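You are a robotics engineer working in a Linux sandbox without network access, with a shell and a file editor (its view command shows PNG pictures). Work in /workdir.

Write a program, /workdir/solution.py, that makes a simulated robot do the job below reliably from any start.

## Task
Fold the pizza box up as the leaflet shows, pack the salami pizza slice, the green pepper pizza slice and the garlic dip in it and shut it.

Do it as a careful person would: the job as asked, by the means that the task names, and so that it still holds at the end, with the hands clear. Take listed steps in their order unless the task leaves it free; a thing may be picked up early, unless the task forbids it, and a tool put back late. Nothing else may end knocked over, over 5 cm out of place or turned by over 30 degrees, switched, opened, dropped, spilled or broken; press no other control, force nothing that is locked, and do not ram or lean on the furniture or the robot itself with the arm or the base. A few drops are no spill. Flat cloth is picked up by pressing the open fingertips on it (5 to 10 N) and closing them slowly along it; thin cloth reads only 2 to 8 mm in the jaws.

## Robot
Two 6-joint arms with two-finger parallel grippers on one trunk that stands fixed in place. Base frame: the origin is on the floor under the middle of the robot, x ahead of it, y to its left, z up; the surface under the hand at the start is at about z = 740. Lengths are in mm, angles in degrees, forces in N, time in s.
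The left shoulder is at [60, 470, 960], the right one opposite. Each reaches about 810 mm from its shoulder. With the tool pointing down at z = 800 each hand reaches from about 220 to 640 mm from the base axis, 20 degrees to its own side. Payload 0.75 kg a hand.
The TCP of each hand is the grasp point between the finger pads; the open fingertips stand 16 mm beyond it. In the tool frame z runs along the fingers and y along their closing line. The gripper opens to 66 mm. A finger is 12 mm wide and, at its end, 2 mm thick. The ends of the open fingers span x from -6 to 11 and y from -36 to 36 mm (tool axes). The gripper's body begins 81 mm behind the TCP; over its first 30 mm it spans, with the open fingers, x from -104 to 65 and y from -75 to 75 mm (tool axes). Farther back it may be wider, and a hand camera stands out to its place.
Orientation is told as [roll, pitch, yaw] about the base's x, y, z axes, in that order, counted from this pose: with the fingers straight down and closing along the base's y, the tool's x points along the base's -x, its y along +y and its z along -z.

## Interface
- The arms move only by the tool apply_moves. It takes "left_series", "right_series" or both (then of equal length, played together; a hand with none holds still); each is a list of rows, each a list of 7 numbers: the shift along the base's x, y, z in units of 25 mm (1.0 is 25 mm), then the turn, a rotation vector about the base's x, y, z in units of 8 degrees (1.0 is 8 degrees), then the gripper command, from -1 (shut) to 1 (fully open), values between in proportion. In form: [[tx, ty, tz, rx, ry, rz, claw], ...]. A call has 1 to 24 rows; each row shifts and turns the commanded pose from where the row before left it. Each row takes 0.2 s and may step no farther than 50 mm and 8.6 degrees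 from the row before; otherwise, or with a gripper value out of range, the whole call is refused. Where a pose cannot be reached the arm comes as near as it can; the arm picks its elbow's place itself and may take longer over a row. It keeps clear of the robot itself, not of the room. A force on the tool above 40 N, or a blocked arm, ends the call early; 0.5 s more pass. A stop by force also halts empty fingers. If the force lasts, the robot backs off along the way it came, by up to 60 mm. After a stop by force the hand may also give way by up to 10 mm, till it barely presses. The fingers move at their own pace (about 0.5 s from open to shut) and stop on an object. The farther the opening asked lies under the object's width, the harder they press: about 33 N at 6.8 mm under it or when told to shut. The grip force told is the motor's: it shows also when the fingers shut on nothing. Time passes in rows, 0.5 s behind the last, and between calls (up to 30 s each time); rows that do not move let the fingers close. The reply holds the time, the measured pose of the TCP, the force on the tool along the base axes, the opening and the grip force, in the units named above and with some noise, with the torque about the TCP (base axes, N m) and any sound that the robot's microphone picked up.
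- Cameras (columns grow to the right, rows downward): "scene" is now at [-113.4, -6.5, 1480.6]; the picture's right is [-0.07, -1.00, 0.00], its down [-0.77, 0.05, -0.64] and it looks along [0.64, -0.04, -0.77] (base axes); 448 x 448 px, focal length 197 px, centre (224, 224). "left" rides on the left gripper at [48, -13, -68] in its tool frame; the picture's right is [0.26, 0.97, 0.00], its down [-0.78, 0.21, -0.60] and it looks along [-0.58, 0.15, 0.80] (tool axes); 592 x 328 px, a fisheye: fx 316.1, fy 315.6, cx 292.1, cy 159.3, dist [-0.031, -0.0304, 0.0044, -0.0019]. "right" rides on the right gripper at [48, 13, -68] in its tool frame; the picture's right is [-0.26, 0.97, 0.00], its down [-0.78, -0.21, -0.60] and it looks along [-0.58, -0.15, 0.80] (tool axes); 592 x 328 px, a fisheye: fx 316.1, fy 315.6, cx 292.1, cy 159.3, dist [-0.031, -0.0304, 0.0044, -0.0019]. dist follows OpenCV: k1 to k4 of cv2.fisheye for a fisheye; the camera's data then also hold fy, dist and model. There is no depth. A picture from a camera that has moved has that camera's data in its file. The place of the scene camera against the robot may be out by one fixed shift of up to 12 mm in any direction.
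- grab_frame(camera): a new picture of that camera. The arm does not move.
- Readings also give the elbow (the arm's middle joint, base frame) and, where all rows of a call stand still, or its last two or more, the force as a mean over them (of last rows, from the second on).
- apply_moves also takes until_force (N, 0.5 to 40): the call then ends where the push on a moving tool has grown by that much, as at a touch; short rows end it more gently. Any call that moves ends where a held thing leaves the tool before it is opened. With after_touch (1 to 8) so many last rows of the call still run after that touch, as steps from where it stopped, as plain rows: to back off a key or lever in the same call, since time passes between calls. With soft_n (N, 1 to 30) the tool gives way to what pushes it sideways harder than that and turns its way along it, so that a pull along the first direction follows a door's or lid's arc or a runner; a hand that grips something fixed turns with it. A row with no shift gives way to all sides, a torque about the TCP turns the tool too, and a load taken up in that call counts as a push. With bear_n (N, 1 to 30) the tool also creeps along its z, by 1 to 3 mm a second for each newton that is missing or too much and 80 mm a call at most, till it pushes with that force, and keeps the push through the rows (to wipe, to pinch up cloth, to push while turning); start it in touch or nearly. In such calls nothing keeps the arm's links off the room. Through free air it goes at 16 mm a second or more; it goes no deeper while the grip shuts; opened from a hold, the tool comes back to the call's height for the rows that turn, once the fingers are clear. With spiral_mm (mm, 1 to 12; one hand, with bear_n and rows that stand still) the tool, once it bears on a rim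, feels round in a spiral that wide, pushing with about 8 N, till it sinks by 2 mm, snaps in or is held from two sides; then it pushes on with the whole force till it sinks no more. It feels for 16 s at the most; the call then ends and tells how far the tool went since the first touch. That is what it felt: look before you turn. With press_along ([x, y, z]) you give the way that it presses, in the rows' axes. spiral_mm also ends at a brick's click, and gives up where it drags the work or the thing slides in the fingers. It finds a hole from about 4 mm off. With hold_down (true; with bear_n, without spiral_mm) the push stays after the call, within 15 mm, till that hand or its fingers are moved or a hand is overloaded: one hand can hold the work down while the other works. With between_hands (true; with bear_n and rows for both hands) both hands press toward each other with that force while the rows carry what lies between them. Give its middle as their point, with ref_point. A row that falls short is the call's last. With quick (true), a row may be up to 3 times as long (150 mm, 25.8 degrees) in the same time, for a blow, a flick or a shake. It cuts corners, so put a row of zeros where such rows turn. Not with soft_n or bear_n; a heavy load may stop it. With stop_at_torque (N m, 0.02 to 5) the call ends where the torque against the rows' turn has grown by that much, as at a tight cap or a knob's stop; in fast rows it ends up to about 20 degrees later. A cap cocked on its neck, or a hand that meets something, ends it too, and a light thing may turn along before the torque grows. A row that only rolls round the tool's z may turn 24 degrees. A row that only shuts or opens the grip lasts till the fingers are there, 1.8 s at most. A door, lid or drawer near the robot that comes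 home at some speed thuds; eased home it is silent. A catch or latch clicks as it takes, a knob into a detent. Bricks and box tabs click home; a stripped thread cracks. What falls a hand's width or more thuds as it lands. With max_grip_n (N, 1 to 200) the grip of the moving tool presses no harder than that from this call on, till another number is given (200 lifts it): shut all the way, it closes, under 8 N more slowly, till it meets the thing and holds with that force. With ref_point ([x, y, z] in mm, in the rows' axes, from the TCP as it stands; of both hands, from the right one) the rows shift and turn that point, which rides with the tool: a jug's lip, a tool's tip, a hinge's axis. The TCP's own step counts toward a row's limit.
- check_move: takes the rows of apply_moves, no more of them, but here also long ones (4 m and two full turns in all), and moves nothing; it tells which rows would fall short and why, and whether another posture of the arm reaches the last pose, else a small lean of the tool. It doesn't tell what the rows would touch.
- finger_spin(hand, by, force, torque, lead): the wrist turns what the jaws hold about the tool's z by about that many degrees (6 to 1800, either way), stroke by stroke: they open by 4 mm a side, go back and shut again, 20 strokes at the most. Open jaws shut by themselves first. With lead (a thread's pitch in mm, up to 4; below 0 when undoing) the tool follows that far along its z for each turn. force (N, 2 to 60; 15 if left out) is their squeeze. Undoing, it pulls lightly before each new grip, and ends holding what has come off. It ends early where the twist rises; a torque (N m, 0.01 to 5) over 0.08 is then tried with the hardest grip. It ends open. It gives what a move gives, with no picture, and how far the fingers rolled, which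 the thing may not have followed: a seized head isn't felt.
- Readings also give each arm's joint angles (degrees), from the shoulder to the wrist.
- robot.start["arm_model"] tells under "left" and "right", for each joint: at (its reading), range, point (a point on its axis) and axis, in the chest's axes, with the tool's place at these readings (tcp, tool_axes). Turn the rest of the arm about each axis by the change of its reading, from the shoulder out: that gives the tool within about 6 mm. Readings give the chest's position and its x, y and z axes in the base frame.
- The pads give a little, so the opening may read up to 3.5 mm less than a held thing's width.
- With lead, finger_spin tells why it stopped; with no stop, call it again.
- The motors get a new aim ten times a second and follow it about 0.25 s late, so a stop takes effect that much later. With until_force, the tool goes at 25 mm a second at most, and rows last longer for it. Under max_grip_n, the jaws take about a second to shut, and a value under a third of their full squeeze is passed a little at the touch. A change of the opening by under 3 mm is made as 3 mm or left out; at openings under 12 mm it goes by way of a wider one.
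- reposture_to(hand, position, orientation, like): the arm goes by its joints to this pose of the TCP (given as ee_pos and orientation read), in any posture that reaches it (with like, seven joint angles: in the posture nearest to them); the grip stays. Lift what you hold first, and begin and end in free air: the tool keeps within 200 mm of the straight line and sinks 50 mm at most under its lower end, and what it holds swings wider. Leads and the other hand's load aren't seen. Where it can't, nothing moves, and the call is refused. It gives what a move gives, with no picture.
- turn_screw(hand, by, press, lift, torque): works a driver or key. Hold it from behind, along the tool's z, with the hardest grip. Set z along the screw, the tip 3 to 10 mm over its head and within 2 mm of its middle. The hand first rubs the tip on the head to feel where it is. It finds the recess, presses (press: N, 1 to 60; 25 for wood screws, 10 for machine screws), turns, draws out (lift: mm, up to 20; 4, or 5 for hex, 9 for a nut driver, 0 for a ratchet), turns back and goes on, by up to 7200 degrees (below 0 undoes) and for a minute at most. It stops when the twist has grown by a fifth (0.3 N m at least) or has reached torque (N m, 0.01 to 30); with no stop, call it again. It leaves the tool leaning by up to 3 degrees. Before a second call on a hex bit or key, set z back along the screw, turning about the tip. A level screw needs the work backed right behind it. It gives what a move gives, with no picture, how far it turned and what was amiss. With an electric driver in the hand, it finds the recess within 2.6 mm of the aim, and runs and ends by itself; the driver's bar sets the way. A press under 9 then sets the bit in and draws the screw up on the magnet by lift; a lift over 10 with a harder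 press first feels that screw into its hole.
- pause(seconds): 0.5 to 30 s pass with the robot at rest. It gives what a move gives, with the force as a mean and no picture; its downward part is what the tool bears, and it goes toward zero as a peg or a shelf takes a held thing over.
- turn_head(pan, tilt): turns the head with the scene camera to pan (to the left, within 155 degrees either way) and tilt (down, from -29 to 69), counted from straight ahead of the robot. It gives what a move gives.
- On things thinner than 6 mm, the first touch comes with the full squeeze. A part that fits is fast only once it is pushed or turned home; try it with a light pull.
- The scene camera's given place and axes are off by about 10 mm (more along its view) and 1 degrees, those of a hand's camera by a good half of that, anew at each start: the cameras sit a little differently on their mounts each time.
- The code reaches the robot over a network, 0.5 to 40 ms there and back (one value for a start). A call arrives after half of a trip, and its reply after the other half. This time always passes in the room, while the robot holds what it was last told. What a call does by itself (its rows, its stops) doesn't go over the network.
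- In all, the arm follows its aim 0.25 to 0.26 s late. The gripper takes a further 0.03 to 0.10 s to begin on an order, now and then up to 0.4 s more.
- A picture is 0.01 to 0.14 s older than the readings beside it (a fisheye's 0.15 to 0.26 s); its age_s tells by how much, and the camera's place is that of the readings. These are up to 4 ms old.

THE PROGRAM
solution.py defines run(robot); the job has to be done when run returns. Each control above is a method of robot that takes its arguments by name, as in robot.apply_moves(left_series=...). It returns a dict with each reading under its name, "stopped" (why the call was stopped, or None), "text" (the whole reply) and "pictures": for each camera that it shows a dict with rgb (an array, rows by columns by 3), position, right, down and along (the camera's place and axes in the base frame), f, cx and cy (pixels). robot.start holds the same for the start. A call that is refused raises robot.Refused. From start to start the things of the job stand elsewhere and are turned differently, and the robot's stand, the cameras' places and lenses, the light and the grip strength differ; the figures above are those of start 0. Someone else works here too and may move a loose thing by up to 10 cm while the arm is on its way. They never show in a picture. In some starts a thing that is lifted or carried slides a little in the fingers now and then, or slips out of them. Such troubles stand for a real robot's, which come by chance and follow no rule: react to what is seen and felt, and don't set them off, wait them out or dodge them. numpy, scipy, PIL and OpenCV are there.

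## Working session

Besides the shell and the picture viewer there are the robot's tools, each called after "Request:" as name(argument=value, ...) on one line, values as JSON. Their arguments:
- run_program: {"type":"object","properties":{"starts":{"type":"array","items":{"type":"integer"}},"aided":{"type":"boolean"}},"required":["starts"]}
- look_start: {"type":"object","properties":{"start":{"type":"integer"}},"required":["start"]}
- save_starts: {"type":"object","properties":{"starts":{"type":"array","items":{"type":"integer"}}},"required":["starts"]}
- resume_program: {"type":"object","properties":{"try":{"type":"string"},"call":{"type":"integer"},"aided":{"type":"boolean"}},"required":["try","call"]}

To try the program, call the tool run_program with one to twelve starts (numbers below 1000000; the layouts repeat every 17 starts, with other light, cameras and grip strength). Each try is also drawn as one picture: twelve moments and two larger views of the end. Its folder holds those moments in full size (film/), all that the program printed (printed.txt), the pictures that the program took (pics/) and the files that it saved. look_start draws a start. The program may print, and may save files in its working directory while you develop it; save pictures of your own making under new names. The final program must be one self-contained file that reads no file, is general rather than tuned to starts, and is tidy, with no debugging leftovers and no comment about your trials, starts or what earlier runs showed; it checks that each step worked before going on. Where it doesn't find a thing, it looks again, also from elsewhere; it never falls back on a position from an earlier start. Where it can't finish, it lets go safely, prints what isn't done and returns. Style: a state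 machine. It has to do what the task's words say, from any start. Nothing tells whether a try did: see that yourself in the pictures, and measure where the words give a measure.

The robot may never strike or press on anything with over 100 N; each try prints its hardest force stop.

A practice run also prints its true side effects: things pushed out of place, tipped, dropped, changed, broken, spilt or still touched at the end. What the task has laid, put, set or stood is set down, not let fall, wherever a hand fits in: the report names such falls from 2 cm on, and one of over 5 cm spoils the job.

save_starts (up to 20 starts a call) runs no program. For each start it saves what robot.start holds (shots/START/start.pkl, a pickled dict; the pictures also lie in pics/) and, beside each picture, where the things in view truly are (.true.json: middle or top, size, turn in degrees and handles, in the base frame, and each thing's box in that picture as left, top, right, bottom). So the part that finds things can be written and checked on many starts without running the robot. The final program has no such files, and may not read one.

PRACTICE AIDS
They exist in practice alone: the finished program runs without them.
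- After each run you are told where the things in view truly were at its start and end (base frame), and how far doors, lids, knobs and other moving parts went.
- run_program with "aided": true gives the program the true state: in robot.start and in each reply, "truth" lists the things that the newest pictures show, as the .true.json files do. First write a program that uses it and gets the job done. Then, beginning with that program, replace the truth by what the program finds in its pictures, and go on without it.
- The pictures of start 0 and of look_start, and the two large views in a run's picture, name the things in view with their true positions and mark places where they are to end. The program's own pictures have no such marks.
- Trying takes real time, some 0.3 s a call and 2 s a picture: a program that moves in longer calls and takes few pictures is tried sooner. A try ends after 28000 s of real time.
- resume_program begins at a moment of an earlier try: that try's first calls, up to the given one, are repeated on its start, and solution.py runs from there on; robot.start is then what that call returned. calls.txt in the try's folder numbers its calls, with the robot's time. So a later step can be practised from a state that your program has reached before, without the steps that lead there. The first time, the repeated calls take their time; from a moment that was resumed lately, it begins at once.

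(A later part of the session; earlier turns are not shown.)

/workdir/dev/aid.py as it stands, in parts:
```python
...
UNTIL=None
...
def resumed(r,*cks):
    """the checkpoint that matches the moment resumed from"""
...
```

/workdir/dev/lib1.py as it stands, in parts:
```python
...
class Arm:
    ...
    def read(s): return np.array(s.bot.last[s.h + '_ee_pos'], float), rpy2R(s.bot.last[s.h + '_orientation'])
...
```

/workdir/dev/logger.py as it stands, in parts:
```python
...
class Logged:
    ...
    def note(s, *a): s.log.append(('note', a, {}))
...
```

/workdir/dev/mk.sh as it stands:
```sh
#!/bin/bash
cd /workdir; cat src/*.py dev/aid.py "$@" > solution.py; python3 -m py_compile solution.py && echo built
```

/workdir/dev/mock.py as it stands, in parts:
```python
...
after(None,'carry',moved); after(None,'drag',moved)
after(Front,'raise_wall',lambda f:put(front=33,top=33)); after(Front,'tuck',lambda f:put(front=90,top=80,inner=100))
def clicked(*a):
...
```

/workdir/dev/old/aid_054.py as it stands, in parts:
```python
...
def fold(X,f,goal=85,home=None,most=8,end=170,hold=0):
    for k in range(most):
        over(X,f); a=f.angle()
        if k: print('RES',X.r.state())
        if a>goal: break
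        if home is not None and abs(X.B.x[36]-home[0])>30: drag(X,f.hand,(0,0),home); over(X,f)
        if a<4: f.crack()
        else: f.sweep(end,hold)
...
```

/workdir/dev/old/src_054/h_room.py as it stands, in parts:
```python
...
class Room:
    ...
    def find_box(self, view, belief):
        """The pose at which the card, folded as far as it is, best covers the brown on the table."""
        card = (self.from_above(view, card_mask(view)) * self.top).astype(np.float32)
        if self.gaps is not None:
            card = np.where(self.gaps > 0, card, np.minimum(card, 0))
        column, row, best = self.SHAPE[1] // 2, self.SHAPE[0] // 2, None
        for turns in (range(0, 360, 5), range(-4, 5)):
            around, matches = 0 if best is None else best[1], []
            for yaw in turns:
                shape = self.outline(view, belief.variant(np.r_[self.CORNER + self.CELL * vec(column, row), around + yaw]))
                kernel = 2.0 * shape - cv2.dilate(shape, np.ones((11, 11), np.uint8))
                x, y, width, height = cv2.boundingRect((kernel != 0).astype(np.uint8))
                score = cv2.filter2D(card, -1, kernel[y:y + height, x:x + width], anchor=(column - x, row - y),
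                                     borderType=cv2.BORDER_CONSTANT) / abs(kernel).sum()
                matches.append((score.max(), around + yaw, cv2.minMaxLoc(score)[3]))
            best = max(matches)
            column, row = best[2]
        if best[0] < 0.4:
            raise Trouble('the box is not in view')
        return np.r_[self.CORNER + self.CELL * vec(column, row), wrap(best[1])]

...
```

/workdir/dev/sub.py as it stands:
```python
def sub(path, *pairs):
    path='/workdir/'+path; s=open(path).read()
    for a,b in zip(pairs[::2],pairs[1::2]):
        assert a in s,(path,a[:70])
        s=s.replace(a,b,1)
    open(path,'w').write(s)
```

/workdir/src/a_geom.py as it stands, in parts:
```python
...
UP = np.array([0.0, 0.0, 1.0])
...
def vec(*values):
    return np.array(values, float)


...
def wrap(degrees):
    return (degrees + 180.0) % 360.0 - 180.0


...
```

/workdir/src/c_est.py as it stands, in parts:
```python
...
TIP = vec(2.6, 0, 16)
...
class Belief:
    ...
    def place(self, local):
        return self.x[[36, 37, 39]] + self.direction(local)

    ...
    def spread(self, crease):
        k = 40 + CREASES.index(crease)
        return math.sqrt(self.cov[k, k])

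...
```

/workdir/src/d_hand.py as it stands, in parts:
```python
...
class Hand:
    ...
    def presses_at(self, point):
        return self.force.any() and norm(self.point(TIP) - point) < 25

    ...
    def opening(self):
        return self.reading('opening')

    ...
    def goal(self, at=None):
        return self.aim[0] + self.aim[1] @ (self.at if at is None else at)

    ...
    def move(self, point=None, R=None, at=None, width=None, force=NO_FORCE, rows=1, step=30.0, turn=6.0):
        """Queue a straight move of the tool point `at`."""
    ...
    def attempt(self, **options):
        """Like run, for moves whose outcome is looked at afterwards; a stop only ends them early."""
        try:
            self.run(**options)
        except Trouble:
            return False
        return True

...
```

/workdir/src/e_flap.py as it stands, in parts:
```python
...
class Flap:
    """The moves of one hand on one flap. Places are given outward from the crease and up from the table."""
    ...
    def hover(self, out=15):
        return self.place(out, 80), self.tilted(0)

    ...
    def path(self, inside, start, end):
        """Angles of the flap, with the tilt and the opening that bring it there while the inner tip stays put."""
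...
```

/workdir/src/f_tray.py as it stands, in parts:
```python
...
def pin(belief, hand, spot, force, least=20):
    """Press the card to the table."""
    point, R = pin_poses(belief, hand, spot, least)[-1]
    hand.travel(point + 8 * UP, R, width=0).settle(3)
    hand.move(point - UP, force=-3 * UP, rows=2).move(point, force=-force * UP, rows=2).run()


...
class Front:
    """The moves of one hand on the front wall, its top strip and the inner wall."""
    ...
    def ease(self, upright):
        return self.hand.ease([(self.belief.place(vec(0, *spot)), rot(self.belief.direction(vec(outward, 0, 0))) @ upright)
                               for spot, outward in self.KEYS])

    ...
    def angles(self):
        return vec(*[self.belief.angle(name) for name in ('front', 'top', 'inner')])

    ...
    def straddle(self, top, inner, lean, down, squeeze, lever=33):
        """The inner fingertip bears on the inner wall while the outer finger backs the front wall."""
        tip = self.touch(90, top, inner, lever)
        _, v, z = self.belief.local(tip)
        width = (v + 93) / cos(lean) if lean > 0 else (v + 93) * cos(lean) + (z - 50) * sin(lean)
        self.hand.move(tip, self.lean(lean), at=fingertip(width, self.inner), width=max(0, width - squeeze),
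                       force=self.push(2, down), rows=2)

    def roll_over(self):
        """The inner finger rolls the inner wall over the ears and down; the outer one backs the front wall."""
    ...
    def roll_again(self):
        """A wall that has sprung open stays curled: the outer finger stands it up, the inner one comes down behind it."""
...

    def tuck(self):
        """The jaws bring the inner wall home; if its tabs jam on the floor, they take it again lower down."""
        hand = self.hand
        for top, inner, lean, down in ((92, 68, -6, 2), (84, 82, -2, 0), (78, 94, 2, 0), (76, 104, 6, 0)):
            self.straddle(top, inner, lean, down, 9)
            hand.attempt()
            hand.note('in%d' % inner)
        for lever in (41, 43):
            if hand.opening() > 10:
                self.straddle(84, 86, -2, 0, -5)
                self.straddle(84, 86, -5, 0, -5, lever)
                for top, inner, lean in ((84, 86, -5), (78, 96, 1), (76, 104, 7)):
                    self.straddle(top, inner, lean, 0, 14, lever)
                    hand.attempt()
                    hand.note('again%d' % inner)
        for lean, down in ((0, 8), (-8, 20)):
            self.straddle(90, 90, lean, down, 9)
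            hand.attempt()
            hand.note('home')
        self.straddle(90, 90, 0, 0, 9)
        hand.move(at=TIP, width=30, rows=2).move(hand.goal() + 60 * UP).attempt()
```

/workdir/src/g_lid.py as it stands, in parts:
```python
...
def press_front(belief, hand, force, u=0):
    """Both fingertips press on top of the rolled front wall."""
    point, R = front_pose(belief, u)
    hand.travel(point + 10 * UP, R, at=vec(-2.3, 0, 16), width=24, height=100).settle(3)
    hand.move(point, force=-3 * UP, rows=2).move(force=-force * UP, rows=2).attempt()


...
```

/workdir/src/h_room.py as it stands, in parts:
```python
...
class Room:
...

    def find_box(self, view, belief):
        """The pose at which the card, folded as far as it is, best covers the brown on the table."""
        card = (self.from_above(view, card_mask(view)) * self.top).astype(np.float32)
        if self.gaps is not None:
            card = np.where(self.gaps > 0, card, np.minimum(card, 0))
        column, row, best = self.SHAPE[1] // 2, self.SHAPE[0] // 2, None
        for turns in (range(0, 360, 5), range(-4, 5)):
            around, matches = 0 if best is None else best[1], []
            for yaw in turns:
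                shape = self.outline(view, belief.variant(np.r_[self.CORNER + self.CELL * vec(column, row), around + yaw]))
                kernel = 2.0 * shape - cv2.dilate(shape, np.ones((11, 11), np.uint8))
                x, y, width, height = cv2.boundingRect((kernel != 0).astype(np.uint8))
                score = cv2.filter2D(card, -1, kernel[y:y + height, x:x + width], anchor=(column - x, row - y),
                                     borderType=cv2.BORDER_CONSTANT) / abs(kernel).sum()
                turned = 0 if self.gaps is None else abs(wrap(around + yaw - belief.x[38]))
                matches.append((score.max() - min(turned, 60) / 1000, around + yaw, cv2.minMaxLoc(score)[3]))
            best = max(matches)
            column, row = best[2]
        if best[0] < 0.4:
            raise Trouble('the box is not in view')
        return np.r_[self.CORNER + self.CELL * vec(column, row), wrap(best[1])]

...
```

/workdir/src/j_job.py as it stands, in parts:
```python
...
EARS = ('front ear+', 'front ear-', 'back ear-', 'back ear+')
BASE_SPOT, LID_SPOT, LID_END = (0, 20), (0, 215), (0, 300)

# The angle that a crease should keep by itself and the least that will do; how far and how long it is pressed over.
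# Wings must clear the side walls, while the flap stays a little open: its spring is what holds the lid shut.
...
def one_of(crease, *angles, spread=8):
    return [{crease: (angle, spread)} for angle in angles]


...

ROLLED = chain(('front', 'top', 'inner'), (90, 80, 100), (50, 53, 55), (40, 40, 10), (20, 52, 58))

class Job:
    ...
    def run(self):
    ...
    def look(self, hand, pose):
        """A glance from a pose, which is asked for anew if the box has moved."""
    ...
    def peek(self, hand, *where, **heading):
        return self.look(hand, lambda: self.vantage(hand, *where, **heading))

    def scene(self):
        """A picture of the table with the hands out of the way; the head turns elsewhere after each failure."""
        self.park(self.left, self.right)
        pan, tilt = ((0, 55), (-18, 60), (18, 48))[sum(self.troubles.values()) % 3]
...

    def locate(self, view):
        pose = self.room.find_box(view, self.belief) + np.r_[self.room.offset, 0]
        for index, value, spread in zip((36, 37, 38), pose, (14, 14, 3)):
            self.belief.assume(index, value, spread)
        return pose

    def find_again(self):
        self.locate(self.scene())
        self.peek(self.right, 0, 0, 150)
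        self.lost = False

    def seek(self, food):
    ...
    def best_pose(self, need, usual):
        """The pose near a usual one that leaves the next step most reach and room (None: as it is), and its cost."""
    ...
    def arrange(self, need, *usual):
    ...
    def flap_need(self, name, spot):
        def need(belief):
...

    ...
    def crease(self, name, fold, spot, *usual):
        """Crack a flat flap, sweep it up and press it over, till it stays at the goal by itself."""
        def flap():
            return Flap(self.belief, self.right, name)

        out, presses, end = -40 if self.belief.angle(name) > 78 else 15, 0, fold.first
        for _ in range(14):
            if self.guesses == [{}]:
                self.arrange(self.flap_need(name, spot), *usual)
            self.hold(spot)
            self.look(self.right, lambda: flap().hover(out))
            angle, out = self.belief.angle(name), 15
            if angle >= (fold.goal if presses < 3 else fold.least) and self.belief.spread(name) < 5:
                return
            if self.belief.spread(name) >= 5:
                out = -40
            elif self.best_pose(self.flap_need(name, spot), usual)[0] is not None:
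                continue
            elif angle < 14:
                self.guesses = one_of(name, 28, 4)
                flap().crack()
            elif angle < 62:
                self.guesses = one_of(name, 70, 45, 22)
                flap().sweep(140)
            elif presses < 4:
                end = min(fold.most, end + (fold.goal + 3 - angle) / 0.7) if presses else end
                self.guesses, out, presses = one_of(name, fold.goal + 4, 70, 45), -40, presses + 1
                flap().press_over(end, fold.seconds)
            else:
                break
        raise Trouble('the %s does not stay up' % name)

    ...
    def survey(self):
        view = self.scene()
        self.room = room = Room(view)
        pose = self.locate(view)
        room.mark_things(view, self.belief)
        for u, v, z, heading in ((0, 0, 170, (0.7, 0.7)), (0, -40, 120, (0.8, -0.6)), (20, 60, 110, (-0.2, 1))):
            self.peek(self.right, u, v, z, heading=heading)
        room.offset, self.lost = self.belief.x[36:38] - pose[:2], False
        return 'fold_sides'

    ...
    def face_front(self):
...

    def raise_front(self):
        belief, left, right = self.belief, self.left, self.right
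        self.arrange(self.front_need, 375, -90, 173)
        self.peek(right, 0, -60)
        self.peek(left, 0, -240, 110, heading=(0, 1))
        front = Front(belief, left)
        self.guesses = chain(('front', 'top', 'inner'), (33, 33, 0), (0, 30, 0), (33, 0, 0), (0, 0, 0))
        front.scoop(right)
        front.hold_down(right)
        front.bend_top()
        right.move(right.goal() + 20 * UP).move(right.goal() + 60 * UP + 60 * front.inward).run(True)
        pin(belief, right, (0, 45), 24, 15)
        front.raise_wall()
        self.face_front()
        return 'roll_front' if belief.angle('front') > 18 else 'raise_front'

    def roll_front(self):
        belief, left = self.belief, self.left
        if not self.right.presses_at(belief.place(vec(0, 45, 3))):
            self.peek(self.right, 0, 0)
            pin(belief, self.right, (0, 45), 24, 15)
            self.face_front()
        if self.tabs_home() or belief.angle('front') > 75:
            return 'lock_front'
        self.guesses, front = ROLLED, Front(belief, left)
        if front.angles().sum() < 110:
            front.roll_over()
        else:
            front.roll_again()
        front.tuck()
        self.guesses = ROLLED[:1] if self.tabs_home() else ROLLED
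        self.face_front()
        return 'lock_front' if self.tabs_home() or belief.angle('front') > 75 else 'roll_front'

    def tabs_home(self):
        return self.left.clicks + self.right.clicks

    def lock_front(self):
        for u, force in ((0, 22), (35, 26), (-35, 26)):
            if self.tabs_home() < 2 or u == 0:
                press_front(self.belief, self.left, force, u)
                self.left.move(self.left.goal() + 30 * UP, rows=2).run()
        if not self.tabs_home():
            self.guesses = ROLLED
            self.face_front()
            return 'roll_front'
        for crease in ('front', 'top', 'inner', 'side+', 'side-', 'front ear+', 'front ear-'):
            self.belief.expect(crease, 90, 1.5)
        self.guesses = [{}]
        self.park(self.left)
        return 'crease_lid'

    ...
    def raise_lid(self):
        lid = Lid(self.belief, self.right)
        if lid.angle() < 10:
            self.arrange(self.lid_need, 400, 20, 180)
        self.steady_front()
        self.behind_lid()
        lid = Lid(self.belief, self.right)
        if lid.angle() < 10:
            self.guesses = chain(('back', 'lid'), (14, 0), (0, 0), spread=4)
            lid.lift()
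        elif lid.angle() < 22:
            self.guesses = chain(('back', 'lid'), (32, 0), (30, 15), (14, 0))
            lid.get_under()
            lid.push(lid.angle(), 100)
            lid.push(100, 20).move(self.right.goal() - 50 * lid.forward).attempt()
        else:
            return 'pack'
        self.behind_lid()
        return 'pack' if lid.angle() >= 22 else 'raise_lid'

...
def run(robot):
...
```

View /tmp/a.png

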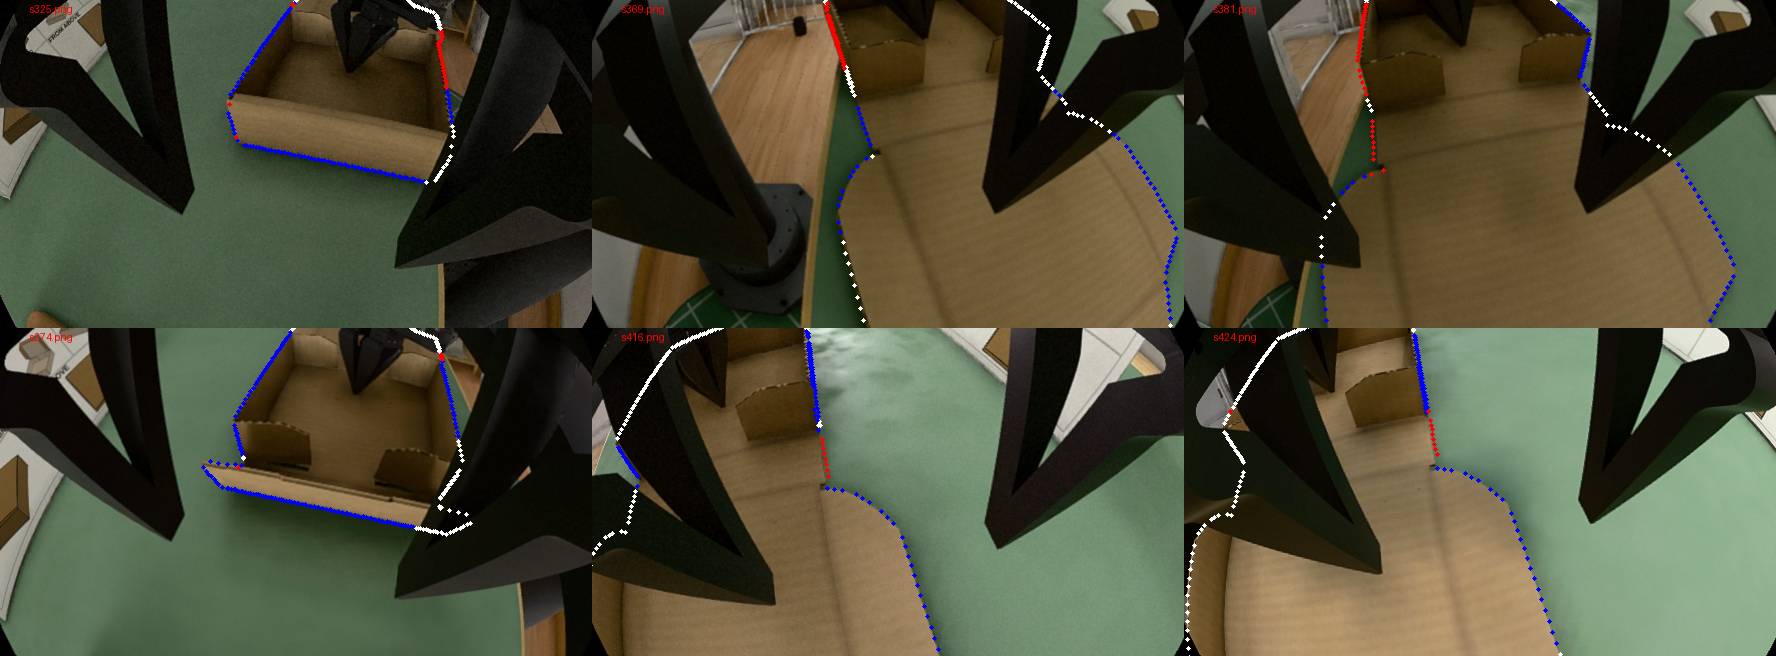

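```bash
cd /workdir && python3 - <<'E'
import sys; sys.path.insert(0,'dev')
from sub import sub
s=open('src/f_tray.py').read(); i=s.index("    def tuck(self):")
s=s[:i]+'''    def take_lower(self, lever):
        """Loosen the jaws, slide down the walls and shut them again, lifting the tabs off the floor."""
        hand = self.hand
        self.straddle(84, 86, -2, 0, -11)
        hand.move(rows=2)
        self.straddle(84, 86, -5, 2, -11, lever)
        hand.attempt()
        hand.note('lower')
        for top, inner, lean in ((84, 86, -5), (78, 96, 1), (76, 104, 7)):
            self.straddle(top, inner, lean, -2, 14, lever)
            hand.attempt()
            hand.note('again%d' % inner)

    def tuck(self):
        """The jaws bring the inner wall in and push its tabs home, till they click."""
        hand = self.hand
        for top, inner, lean, down in ((92, 68, -6, 2), (84, 82, -2, 0), (78, 94, 2, 0), (76, 104, 6, 0)):
            self.straddle(top, inner, lean, down, 9)
            hand.attempt()
            hand.note('in%d' % inner)
        for again, lever in enumerate((33, 39, 40, 40)):
            if again:
                self.take_lower(lever)
            for lean, down in ((0, 8), (-8, 20 + 2 * again)) if hand.opening() < 11 else ():
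                self.straddle(90, 90, lean, down, 9, lever)
                hand.attempt()
                hand.note('home')
            if hand.clicks:
                break
        self.straddle(90, 90, 0, 0, 9, lever)
        hand.move(at=TIP, width=30, rows=2).move(hand.goal() + 60 * UP).attempt()
'''
open('src/f_tray.py','w').write(s)
s=open('src/j_job.py').read(); i=s.index("    def roll_front(self):"); j=s.index("        for crease in ('front', 'top', 'inner', 'side+'")
s=s[:i]+'''    def roll_front(self):
        belief, left = self.belief, self.left
        self.arrange(self.front_need, *FRONT_PLACE)
        if not self.right.presses_at(belief.place(vec(0, 45, 3))):
            self.peek(self.right, 0, 0)
            pin(belief, self.right, (0, 45), 24, 15)
            self.face_front()
        if not left.clicks:
            self.guesses, front = ROLLED, Front(belief, left)
            if front.angles().sum() < 110:
                front.roll_over()
            else:
                front.roll_again()
            front.tuck()
            self.guesses = ROLLED[:1] if left.clicks else ROLLED
            self.face_front()
        return 'lock_front' if left.clicks else 'roll_front'

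    def lock_front(self):
        for u, force in ((0, 22), (35, 26), (-35, 26)):
            if self.left.clicks < 2 or u == 0:
                press_front(self.belief, self.left, force, u)
                self.left.move(self.left.goal() + 30 * UP, rows=2).run()
'''+s[j:]
open('src/j_job.py','w').write(s)
sub('src/j_job.py',
"self.arrange(self.front_need, 375, -90, 173)","self.arrange(self.front_need, *FRONT_PLACE)",
"BASE_SPOT, LID_SPOT, LID_END = (0, 20), (0, 215), (0, 300)\n","BASE_SPOT, LID_SPOT, LID_END = (0, 20), (0, 215), (0, 300)\nFRONT_PLACE, LID_PLACE = (375, -90, 173), (400, 20, 180)\n",
"self.arrange(self.lid_need, 400, 20, 180)","self.arrange(self.lid_need, *LID_PLACE)",
"self.arrange(self.lid_need, 400, 20, 180)","self.arrange(self.lid_need, *LID_PLACE)",
"""    def locate(self, view):
        pose = self.room.find_box(view, self.belief) + np.r_[self.room.offset, 0]""",
"""    def locate(self, view, yaw, leeway):
        pose = self.room.find_box(view, self.belief, yaw, leeway) + np.r_[self.room.offset, 0]""",
"""        self.locate(self.scene())
        self.peek(self.right, 0, 0, 150)
        self.lost = False
""",
"""        \"\"\"Seek the box about the way round it was, and then turned any other way.\"\"\"
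        view, yaw = self.scene(), self.belief.x[38]
        try:
            self.locate(view, yaw, 45)
            self.peek(self.right, 0, 0, 150)
        except Trouble:
            self.locate(view, yaw + 180, 135)
            self.peek(self.right, 0, 0, 150)
        self.lost = False

    def measure(self, name, standing):
        \"\"\"A flap's angle, looked at from one place after another till it shows well.\"\"\"
        for out in (-40, 15, -70, 45) if standing else (15, -40, 45, -70):
            if out == 15 or self.right.ease([Flap(self.belief, self.right, name).hover(out)]) > 0:
                self.look(self.right, lambda: Flap(self.belief, self.right, name).hover(out))
                if self.belief.spread(name) < 5:
                    break
        self.guesses = [{}]
        return self.belief.angle(name)
""",
"pose = self.locate(view)\n","pose = self.locate(view, 0, 180)\n",
"out, presses, end = -40 if self.belief.angle(name) > 78 else 15, 0, fold.first","presses, end = 0, fold.first",
"""            self.look(self.right, lambda: flap().hover(out))
            angle, out = self.belief.angle(name), 15
            if angle >= (fold.goal if presses < 3 else fold.least) and self.belief.spread(name) < 5:
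                return
            if self.belief.spread(name) >= 5:
                out = -40
            elif self.best_pose(self.flap_need(name, spot), usual)[0] is not None:
                continue
            elif angle < 14:""",
"""            angle = self.measure(name, presses or self.belief.angle(name) > 78)
            if angle >= (fold.goal if presses < 3 else fold.least):
                return
            if self.best_pose(self.flap_need(name, spot), usual)[0] is not None:
                continue
            if angle < 14:""",
"self.guesses, out, presses = one_of(name, fold.goal + 4, 70, 45), -40, presses + 1","self.guesses, presses = one_of(name, fold.goal + 4, 70, 45), presses + 1",
"(90, 80, 100), (50, 53, 55), (40, 40, 10), (20, 52, 58))","(90, 80, 100), (50, 53, 55), (40, 40, 10), (20, 52, 58))")
sub('src/h_room.py',
"""    def find_box(self, view, belief):
        \"\"\"The pose at which""","""    def find_box(self, view, belief, around, leeway):
        \"\"\"The pose at which""",
"""        column, row, best = self.SHAPE[1] // 2, self.SHAPE[0] // 2, None
        for turns in (range(0, 360, 5), range(-4, 5)):
            around, matches = 0 if best is None else best[1], []
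""","""        column, row = self.SHAPE[1] // 2, self.SHAPE[0] // 2
        for turns in (range(-leeway, leeway + 1, 5), range(-4, 5)):
            matches = []
""",
"""                turned = 0 if self.gaps is None else abs(wrap(around + yaw - belief.x[38]))
                matches.append((score.max() - min(turned, 60) / 1000, around + yaw, cv2.minMaxLoc(score)[3]))
            best = max(matches)
            column, row = best[2]
        if best[0] < 0.4:""","""                matches.append((score.max(), around + yaw, cv2.minMaxLoc(score)[3]))
            likeness, around, (column, row) = max(matches)
        if likeness < 0.4:""",
"wrap(best[1])]","wrap(around)]")
E
sed -i "s/after(Front,'tuck',lambda f:put(front=90,top=80,inner=100))/after(Front,'tuck',lambda f:(put(front=90,top=80,inner=100),setattr(f.hand,'clicks',2)))/" dev/mock.py
cat > dev/e71.py <<'E'

def main(r):
    global UNTIL
    J=resumed(r,'070/41/236','070/50/245','070/47/263','070/55/274','070/51/299'); UNTIL=None if r.n==299 else 'crease_lid'; J.run()
E
dev/mk.sh && timeout 400 python3 dev/mock.py 0 300; dev/mk.sh dev/e71.py
```

```text
built
#659 look r n66 0.99 s0.3 at 403,15,181 off -1,-2,-0.1 z-0.5 ba=36~2(42) li=8~3(0)
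 #681 look r n137 1.00 s0.9 at 402,16,181 off -2,-1,-0.1 z-0.5 ba=87~1(88) li=91~1(90)
END t=1394 real=75 404,17,741 y181 t0 fr=90 to=88 in=92 ba=88 li=90 fl=84 si+=90 fe+=92 be+=92 wi+=95 si-=90 fe-=92 be-=92 wi-=95

built
```

Request:
resume_program(try="070_start41", call=236, aided=true)

```text
start 41: the program ran to its end; ended at 511 s after 23 calls; force stops 0; side effects: pz box is still touched; picture: runs/071_start41/film.png
truly, at the start (base frame, mm): pizza box middle [406.0, -88.0, 741.0], turned 3.0 degrees; salami pizza slice middle [542.0, 390.0, 761.0], turned -90.0 degrees; pizza box inside top [406.0, -86.0, 743.0], turned 3.0 degrees; green pepper pizza slice middle [455.0, 389.0, 761.0], turned 90.0 degrees; garlic dip middle [360.0, 390.0, 764.0], turned -90.0 degrees; pizza box left side middle [295.0, -95.0, 741.0], turned to 0.0 degrees (shut 90.0, open 0.0); pizza serving board middle [450.0, 390.0, 746.0], turned -90.0 degrees; pizza box left back ear middle [289.0, 21.0, 741.0], turned to 0.0 degrees (shut 90.0, open 0.0); pizza box back wall middle [399.0, 28.0, 741.0], turned to -0.0 degrees (shut 90.0, open 0.0); pizza box lid flap middle [387.0, 245.0, 741.0], turned to 0.0 degrees (shut 90.0, open 0.0); pizza box right side middle [517.0, -82.0, 741.0], turned to 0.0 degrees (shut 90.0, open 0.0); pizza box front wall middle [413.0, -204.0, 741.0], turned to -0.0 degrees (shut 90.0, open 0.0); pizza box right back ear middle [510.0, 34.0, 741.0], turned to 0.0 degrees (shut 90.0, open 0.0); pizza box left front ear middle [302.0, -212.0, 741.0], turned to -0.0 degrees (shut 90.0, open 0.0); pizza box lid middle [393.0, 139.0, 741.0], turned to 0.0 degrees (shut 90.0, open 0.0); pizza box left lid wing middle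 [292.0, 136.0, 741.0], turned to 0.0 degrees (shut 90.0, open 0.0)
truly, at the end (base frame, mm): pizza box middle [366.0, -79.0, 741.0], turned 173.0 degrees; salami pizza slice middle [542.0, 390.0, 761.0], turned -90.0 degrees; pizza box inside top [366.0, -81.0, 743.0], turned 173.0 degrees; green pepper pizza slice middle [455.0, 389.0, 761.0], turned 90.0 degrees; garlic dip middle [360.0, 390.0, 764.0], turned -90.0 degrees; pizza box left back ear middle [415.0, -174.0, 766.0], turned to 91.0 degrees (shut 90.0, open 0.0); pizza box right back ear middle [297.0, -158.0, 766.0], turned to 93.8 degrees (shut 90.0, open 0.0); pizza box back wall middle [352.0, -195.0, 741.0], turned to 0.0 degrees (shut 90.0, open 0.0); pizza box left side middle [453.0, -90.0, 766.0], turned to 89.0 degrees (shut 90.0, open 0.0); pizza box right side middle [280.0, -69.0, 766.0], turned to 89.0 degrees (shut 90.0, open 0.0); pizza box inner wall middle [376.0, 5.0, 767.0], turned to 94.3 degrees (shut 90.0, open 0.0); pizza box front wall middle [377.0, 12.0, 766.0], turned to 89.4 degrees (shut 90.0, open 0.0); pizza box wall top middle [377.0, 9.0, 791.0], turned to 84.9 degrees (shut 90.0, open 0.0); pizza box right front ear middle [320.0, 15.0, 767.0], turned to 89.6 degrees (shut 90.0, open 0.0); pizza box lid middle [339.0, -305.0, 741.0], turned to -0.0 degrees (shut 90.0, open 0.0); pizza box left lid wing middle [439.0, -320.0, 742.0], turned to 0.1 degrees (shut 90.0, open 0.0)
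truly, parts that move: pizza box left side turns from 90 (shut) to 0 (open) degrees: 0 at the start, 0 to 140.7 on the way, 89 at the end; pizza box left back ear turns from 90 (shut) to 0 (open) degrees: 0 at the start, -10 to 154.2 on the way, 91 at the end; pizza box back wall turns from 90 (shut) to 0 (open) degrees: -0 at the start, -2.7 to 1.2 on the way, 0 at the end; pizza box lid flap turns from 90 (shut) to 0 (open) degrees: 0 at the start, 0 to 0.5 on the way, 0.5 at the end; pizza box right side turns from 90 (shut) to 0 (open) degrees: 0 at the start, 0 to 141.8 on the way, 89 at the end; pizza box front wall turns from 90 (shut) to 0 (open) degrees: -0 at the start, -0.4 to 90.5 on the way, 89.4 at the end; pizza box right back ear turns from 90 (shut) to 0 (open) degrees: 0 at the start, -12.2 to 158.3 on the way, 93.8 at the end; pizza box left front ear turns from 90 (shut) to 0 (open) degrees: -0 at the start, -9.7 to 158.7 on the way, 89.6 at the end
```

Request:
resume_program(try="070_start47", call=263, aided=true)

```text
start 47: the program ran to its end; ended at 604 s after 46 calls; force stops 0; side effects: pz box is still touched; picture: runs/072_start47/film.png
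truly, at the start (base frame, mm): pizza box middle [309.0, -257.0, 741.0], turned -15.0 degrees; salami pizza slice middle [442.0, 240.0, 761.0], turned -90.0 degrees; pizza box inside top [309.0, -255.0, 743.0], turned -15.0 degrees; green pepper pizza slice middle [355.0, 239.0, 761.0], turned 90.0 degrees; garlic dip middle [260.0, 240.0, 764.0], turned -90.0 degrees; pizza serving board middle [350.0, 240.0, 746.0], turned -90.0 degrees; pizza box lid flap middle [396.0, 65.0, 741.0], turned to 0.0 degrees (shut 90.0, open 0.0); pizza box back wall middle [339.0, -145.0, 741.0], turned to -0.0 degrees (shut 90.0, open 0.0); pizza box right back ear middle [446.0, -174.0, 741.0], turned to 0.0 degrees (shut 90.0, open 0.0); pizza box right side middle [416.0, -286.0, 741.0], turned to 0.0 degrees (shut 90.0, open 0.0); pizza box left lid wing middle [271.0, -8.0, 741.0], turned to 0.0 degrees (shut 90.0, open 0.0); pizza box lid middle [368.0, -38.0, 741.0], turned to 0.0 degrees (shut 90.0, open 0.0); pizza box left back ear middle [232.0, -116.0, 741.0], turned to 0.0 degrees (shut 90.0, open 0.0); pizza box left side middle [201.0, -228.0, 741.0], turned to 0.0 degrees (shut 90.0, open 0.0); pizza box right lid wing middle [466.0, -61.0, 741.0], turned to 0.0 degrees (shut 90.0, open 0.0); pizza box front wall middle [278.0, -369.0, 741.0], turned to -0.0 degrees (shut 90.0, open 0.0)
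truly, at the end (base frame, mm): pizza box middle [376.0, -74.0, 741.0], turned 173.0 degrees; salami pizza slice middle [442.0, 240.0, 761.0], turned -90.0 degrees; pizza box inside top [375.0, -76.0, 743.0], turned 173.0 degrees; green pepper pizza slice middle [355.0, 239.0, 761.0], turned 90.0 degrees; garlic dip middle [260.0, 240.0, 764.0], turned -90.0 degrees; pizza box left back ear middle [424.0, -168.0, 766.0], turned to 91.8 degrees (shut 90.0, open 0.0); pizza box right back ear middle [306.0, -154.0, 766.0], turned to 92.8 degrees (shut 90.0, open 0.0); pizza box back wall middle [362.0, -190.0, 741.0], turned to 0.0 degrees (shut 90.0, open 0.0); pizza box left side middle [462.0, -85.0, 766.0], turned to 88.9 degrees (shut 90.0, open 0.0); pizza box right side middle [289.0, -64.0, 766.0], turned to 88.9 degrees (shut 90.0, open 0.0); pizza box inner wall middle [386.0, 10.0, 767.0], turned to 96.6 degrees (shut 90.0, open 0.0); pizza box wall top middle [386.0, 14.0, 791.0], turned to 82.5 degrees (shut 90.0, open 0.0); pizza box front wall middle [387.0, 17.0, 766.0], turned to 89.5 degrees (shut 90.0, open 0.0); pizza box right front ear middle [329.0, 20.0, 767.0], turned to 89.6 degrees (shut 90.0, open 0.0); pizza box lid middle [349.0, -300.0, 741.0], turned to -0.0 degrees (shut 90.0, open 0.0); pizza box left lid wing middle [449.0, -315.0, 742.0], turned to 0.2 degrees (shut 90.0, open 0.0)
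truly, parts that move: pizza box lid flap turns from 90 (shut) to 0 (open) degrees: 0 at the start, 0 to 0.4 on the way, 0.4 at the end; pizza box back wall turns from 90 (shut) to 0 (open) degrees: -0 at the start, -1 to 1 on the way, 0 at the end; pizza box right back ear turns from 90 (shut) to 0 (open) degrees: 0 at the start, -22.1 to 156.8 on the way, 92.8 at the end; pizza box right side turns from 90 (shut) to 0 (open) degrees: 0 at the start, 0 to 145.5 on the way, 88.9 at the end; pizza box left lid wing turns from 90 (shut) to 0 (open) degrees: 0 at the start, 0 to 0.2 on the way, 0.2 at the end; pizza box lid turns from 90 (shut) to 0 (open) degrees: 0 at the start, 0 to 1.8 on the way, -0 at the end; pizza box left back ear turns from 90 (shut) to 0 (open) degrees: 0 at the start, -14.9 to 155.2 on the way, 91.8 at the end; pizza box left side turns from 90 (shut) to 0 (open) degrees: 0 at the start, 0 to 143.1 on the way, 88.9 at the end
```

Request:
resume_program(try="070_start50", call=245, aided=true)

```text
start 50: the program ran to its end; ended at 536 s after 24 calls; force stops 0; side effects: pz box is still touched; picture: runs/073_start50/film.png
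truly, at the start (base frame, mm): pizza box middle [328.0, -195.0, 741.0], turned 6.0 degrees; salami pizza slice middle [492.0, 290.0, 761.0], turned -90.0 degrees; pizza box inside top [328.0, -193.0, 743.0], turned 6.0 degrees; green pepper pizza slice middle [405.0, 289.0, 761.0], turned 90.0 degrees; garlic dip middle [310.0, 290.0, 764.0], turned -90.0 degrees; pizza serving board middle [400.0, 290.0, 746.0], turned -90.0 degrees; pizza box lid flap middle [292.0, 137.0, 741.0], turned to 0.0 degrees (shut 90.0, open 0.0); pizza box back wall middle [316.0, -80.0, 741.0], turned to -0.0 degrees (shut 90.0, open 0.0); pizza box right back ear middle [426.0, -68.0, 741.0], turned to 0.0 degrees (shut 90.0, open 0.0); pizza box lid middle [304.0, 31.0, 741.0], turned to 0.0 degrees (shut 90.0, open 0.0); pizza box right lid wing middle [404.0, 45.0, 741.0], turned to 0.0 degrees (shut 90.0, open 0.0); pizza box left back ear middle [206.0, -92.0, 741.0], turned to 0.0 degrees (shut 90.0, open 0.0); pizza box left lid wing middle [203.0, 23.0, 741.0], turned to 0.0 degrees (shut 90.0, open 0.0); pizza box right side middle [439.0, -183.0, 741.0], turned to 0.0 degrees (shut 90.0, open 0.0); pizza box left side middle [218.0, -207.0, 741.0], turned to 0.0 degrees (shut 90.0, open 0.0); pizza box front wall middle [341.0, -311.0, 741.0], turned to -0.0 degrees (shut 90.0, open 0.0)
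truly, at the end (base frame, mm): pizza box middle [361.0, -81.0, 741.0], turned 173.0 degrees; salami pizza slice middle [492.0, 290.0, 761.0], turned -90.0 degrees; pizza box inside top [361.0, -83.0, 743.0], turned 173.0 degrees; green pepper pizza slice middle [405.0, 289.0, 761.0], turned 90.0 degrees; garlic dip middle [310.0, 290.0, 764.0], turned -90.0 degrees; pizza box right back ear middle [291.0, -161.0, 766.0], turned to 91.3 degrees (shut 90.0, open 0.0); pizza box left back ear middle [410.0, -175.0, 766.0], turned to 92.2 degrees (shut 90.0, open 0.0); pizza box back wall middle [347.0, -197.0, 742.0], turned to 0.0 degrees (shut 90.0, open 0.0); pizza box right side middle [275.0, -71.0, 766.0], turned to 88.9 degrees (shut 90.0, open 0.0); pizza box left side middle [447.0, -92.0, 766.0], turned to 88.9 degrees (shut 90.0, open 0.0); pizza box inner wall middle [371.0, 3.0, 767.0], turned to 94.4 degrees (shut 90.0, open 0.0); pizza box front wall middle [372.0, 10.0, 766.0], turned to 89.4 degrees (shut 90.0, open 0.0); pizza box wall top middle [372.0, 7.0, 791.0], turned to 84.8 degrees (shut 90.0, open 0.0); pizza box right front ear middle [314.0, 13.0, 767.0], turned to 89.6 degrees (shut 90.0, open 0.0); pizza box lid middle [334.0, -307.0, 742.0], turned to -0.0 degrees (shut 90.0, open 0.0); pizza box right lid wing middle [233.0, -298.0, 742.0], turned to 0.1 degrees (shut 90.0, open 0.0)
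truly, parts that move: pizza box lid flap turns from 90 (shut) to 0 (open) degrees: 0 at the start, 0 to 0.4 on the way, 0.4 at the end; pizza box back wall turns from 90 (shut) to 0 (open) degrees: -0 at the start, -2.1 to 1.2 on the way, 0 at the end; pizza box right back ear turns from 90 (shut) to 0 (open) degrees: 0 at the start, -20.4 to 154 on the way, 91.3 at the end; pizza box lid turns from 90 (shut) to 0 (open) degrees: 0 at the start, 0 to 2.6 on the way, -0 at the end; pizza box right lid wing turns from 90 (shut) to 0 (open) degrees: 0 at the start, 0 to 0.1 on the way, 0.1 at the end; pizza box left back ear turns from 90 (shut) to 0 (open) degrees: 0 at the start, -14.4 to 155.5 on the way, 92.2 at the end; pizza box left lid wing turns from 90 (shut) to 0 (open) degrees: 0 at the start, 0 to 0.1 on the way, 0.1 at the end; pizza box right side turns from 90 (shut) to 0 (open) degrees: 0 at the start, 0 to 144.8 on the way, 88.9 at the end
```

```bash
cd /workdir; for d in $(ls -d runs/07[1-3]_*); do echo $d; grep -v STOP $d/log.txt | sed -E 's/ (si\+|si-|be\+|be-)=[0-9]+//g; s/ [0-9]+,-?[0-9]+,74[0-9] y-?[0-9]+ t0//; s/ (fe\+|fe-)=(8[89]|9[0-4])//g; s/ n[0-9]+ [01]\.[0-9]+ s[0-9.]+ at [-0-9,]+//' | cut -c1-110 | head -40; done
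```

```text
runs/071_start41
RESUME 070_start41/ck_236.pkl 0.5
== roll_front CK 236 t=470 fr=32 to=35
  #238 up p3,-57,44 F5,-6,5 w44/1 fr=87 to=95 in=12 fe-=95
  #239 down p2,-65,18 F5,-10,4 w30/2 fr=89 to=95 in=56
  #240 in68 p2,-70,20 F-4,7,1 w22/19 fr=90 to=96 in=61
  #241 in82 p2,-73,21 F-4,5,2 w21/19 fr=90 to=94 in=64
  #242 in94 p2,-77,22 F-2,3,2 w18/18 fr=89 to=90 in=72
  #243 in104 p3,-80,23 F-2,4,2 w17/15 fr=89 to=87 in=77
  #244 lower p3,-69,18 F6,-7,4 w31/1 fr=88 to=86 in=65
  #245 again86 p3,-74,18 F7,-14,-4 w17/22 fr=90 to=76 in=90
  #246 again96 p2,-80,19 F0,-0,6 w8/18 fr=90 to=70 in=110
  #247 again104 p2,-82,19 F0,-1,6 w9/20 fr=90 to=70 in=110
  #248 home p2,-82,18 F10,-14,18 w8/18 fr=90 to=78 in=102
#249 heard: click, click
  #249 home p2,-81,6 F1,-3,15 w10/11 fr=90 to=80 in=100
 #253 look l off -0,0,0.2 z0.3 fr=81~3(90) to=80~7(80) in=100~7(99)
== lock_front CK 253 t=497 fr=90 to=80 in=99
== crease_lid CK 259 t=512 fr=89 to=85 in=94
END t=512 real=67 fr=89 to=85 in=94
runs/072_start47
RESUME 070_start47/ck_263.pkl 0.5
== roll_front CK 263 t=532 fr=30 to=36
 #267 look r off 3,2,0.1 z0.2 
 #277 look r off 1,0,-0.2 z0.1 
 #280 look r off 1,0,-0.1 z0.1 
 #285 look l off 1,-1,-0.1 z0.1 
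  #289 up p4,-56,47 F6,-5,8 w44/0 fr=84 to=93 in=14
  #290 down p4,-64,22 F6,-9,6 w30/2 fr=90 to=98 in=49
  #291 in68 p3,-70,24 F-0,-0,3 w21/24 fr=91 to=95 in=62
  #292 in82 p3,-73,25 F-3,3,4 w19/20 fr=90 to=94 in=64
  #293 in94 p3,-77,26 F-1,1,4 w17/25 fr=89 to=93 in=68
  #294 in104 p3,-80,27 F-0,1,6 w15/20 fr=89 to=84 in=80
  #295 lower p2,-69,19 F6,-6,4 w31/1 fr=88 to=86 in=65
  #296 again86 p2,-73,20 F5,-10,-4 w18/24 fr=90 to=79 in=87
  #297 again96 p1,-80,21 F2,-3,4 w8/25 fr=90 to=70 in=110
  #298 again104 p1,-82,21 F-1,1,5 w9/26 fr=90 to=69 in=111
  #299 home p1,-82,20 F8,-12,16 w8/25 fr=90 to=78 in=103
#300 heard: click, click
  #300 home p1,-80,16 F2,-6,20 w10/14 fr=90 to=80 in=101
 #304 look l off 0,-1,0.4 z0.1 fr=86~2(90) to=80~7(79) in=100~7(100)
== lock_front CK 304 t=590 fr=90 to=79 in=100
== crease_lid CK 309 t=604 fr=90 to=82 in=97
END t=604 real=93 fr=90 to=82 in=97
runs/073_start50
RESUME 070_start50/ck_245.pkl 0.4
== roll_front CK 245 t=492 fr=30 to=37
  #248 up p7,-57,43 F6,-5,5 w44/1 fr=88 to=97 in=12
  #249 down p4,-66,19 F7,-11,6 w30/4 fr=89 to=98 in=51
  #250 in68 p4,-71,20 F-4,5,2 w22/22 fr=90 to=96 in=61
  #251 in82 p4,-75,22 F4,-5,3 w19/28 fr=90 to=87 in=74
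  #252 in94 p4,-79,23 F-1,1,5 w15/19 fr=90 to=78 in=89
  #253 in104 p4,-83,24 F1,-0,4 w12/28 fr=89 to=73 in=98
  #254 lower p4,-71,16 F5,-8,4 w31/1 fr=88 to=73 in=80
  #255 again86 p2,-76,16 F1,-5,1 w15/20 fr=91 to=71 in=99
  #256 again96 p2,-81,17 F-1,1,3 w8/28 fr=90 to=69 in=111
  #257 again104 p2,-83,18 F-2,2,3 w9/28 fr=90 to=69 in=111
  #258 home p2,-83,16 F7,-13,15 w8/28 fr=90 to=77 in=103
#259 heard: click, click
  #259 home p1,-82,12 F3,-7,22 w10/16 fr=90 to=79 in=101
 #263 look l off 12,-3,0.9 z0.2 fr=88~2(90) to=80~7(79) in=100~7(100)
== lock_front CK 263 t=521 fr=90 to=79 in=100
== crease_lid CK 269 t=536 fr=89 to=85 in=94
END t=536 real=76 fr=89 to=85 in=94
```

```bash
cd /workdir && dev/mk.sh
```

```text
built
```

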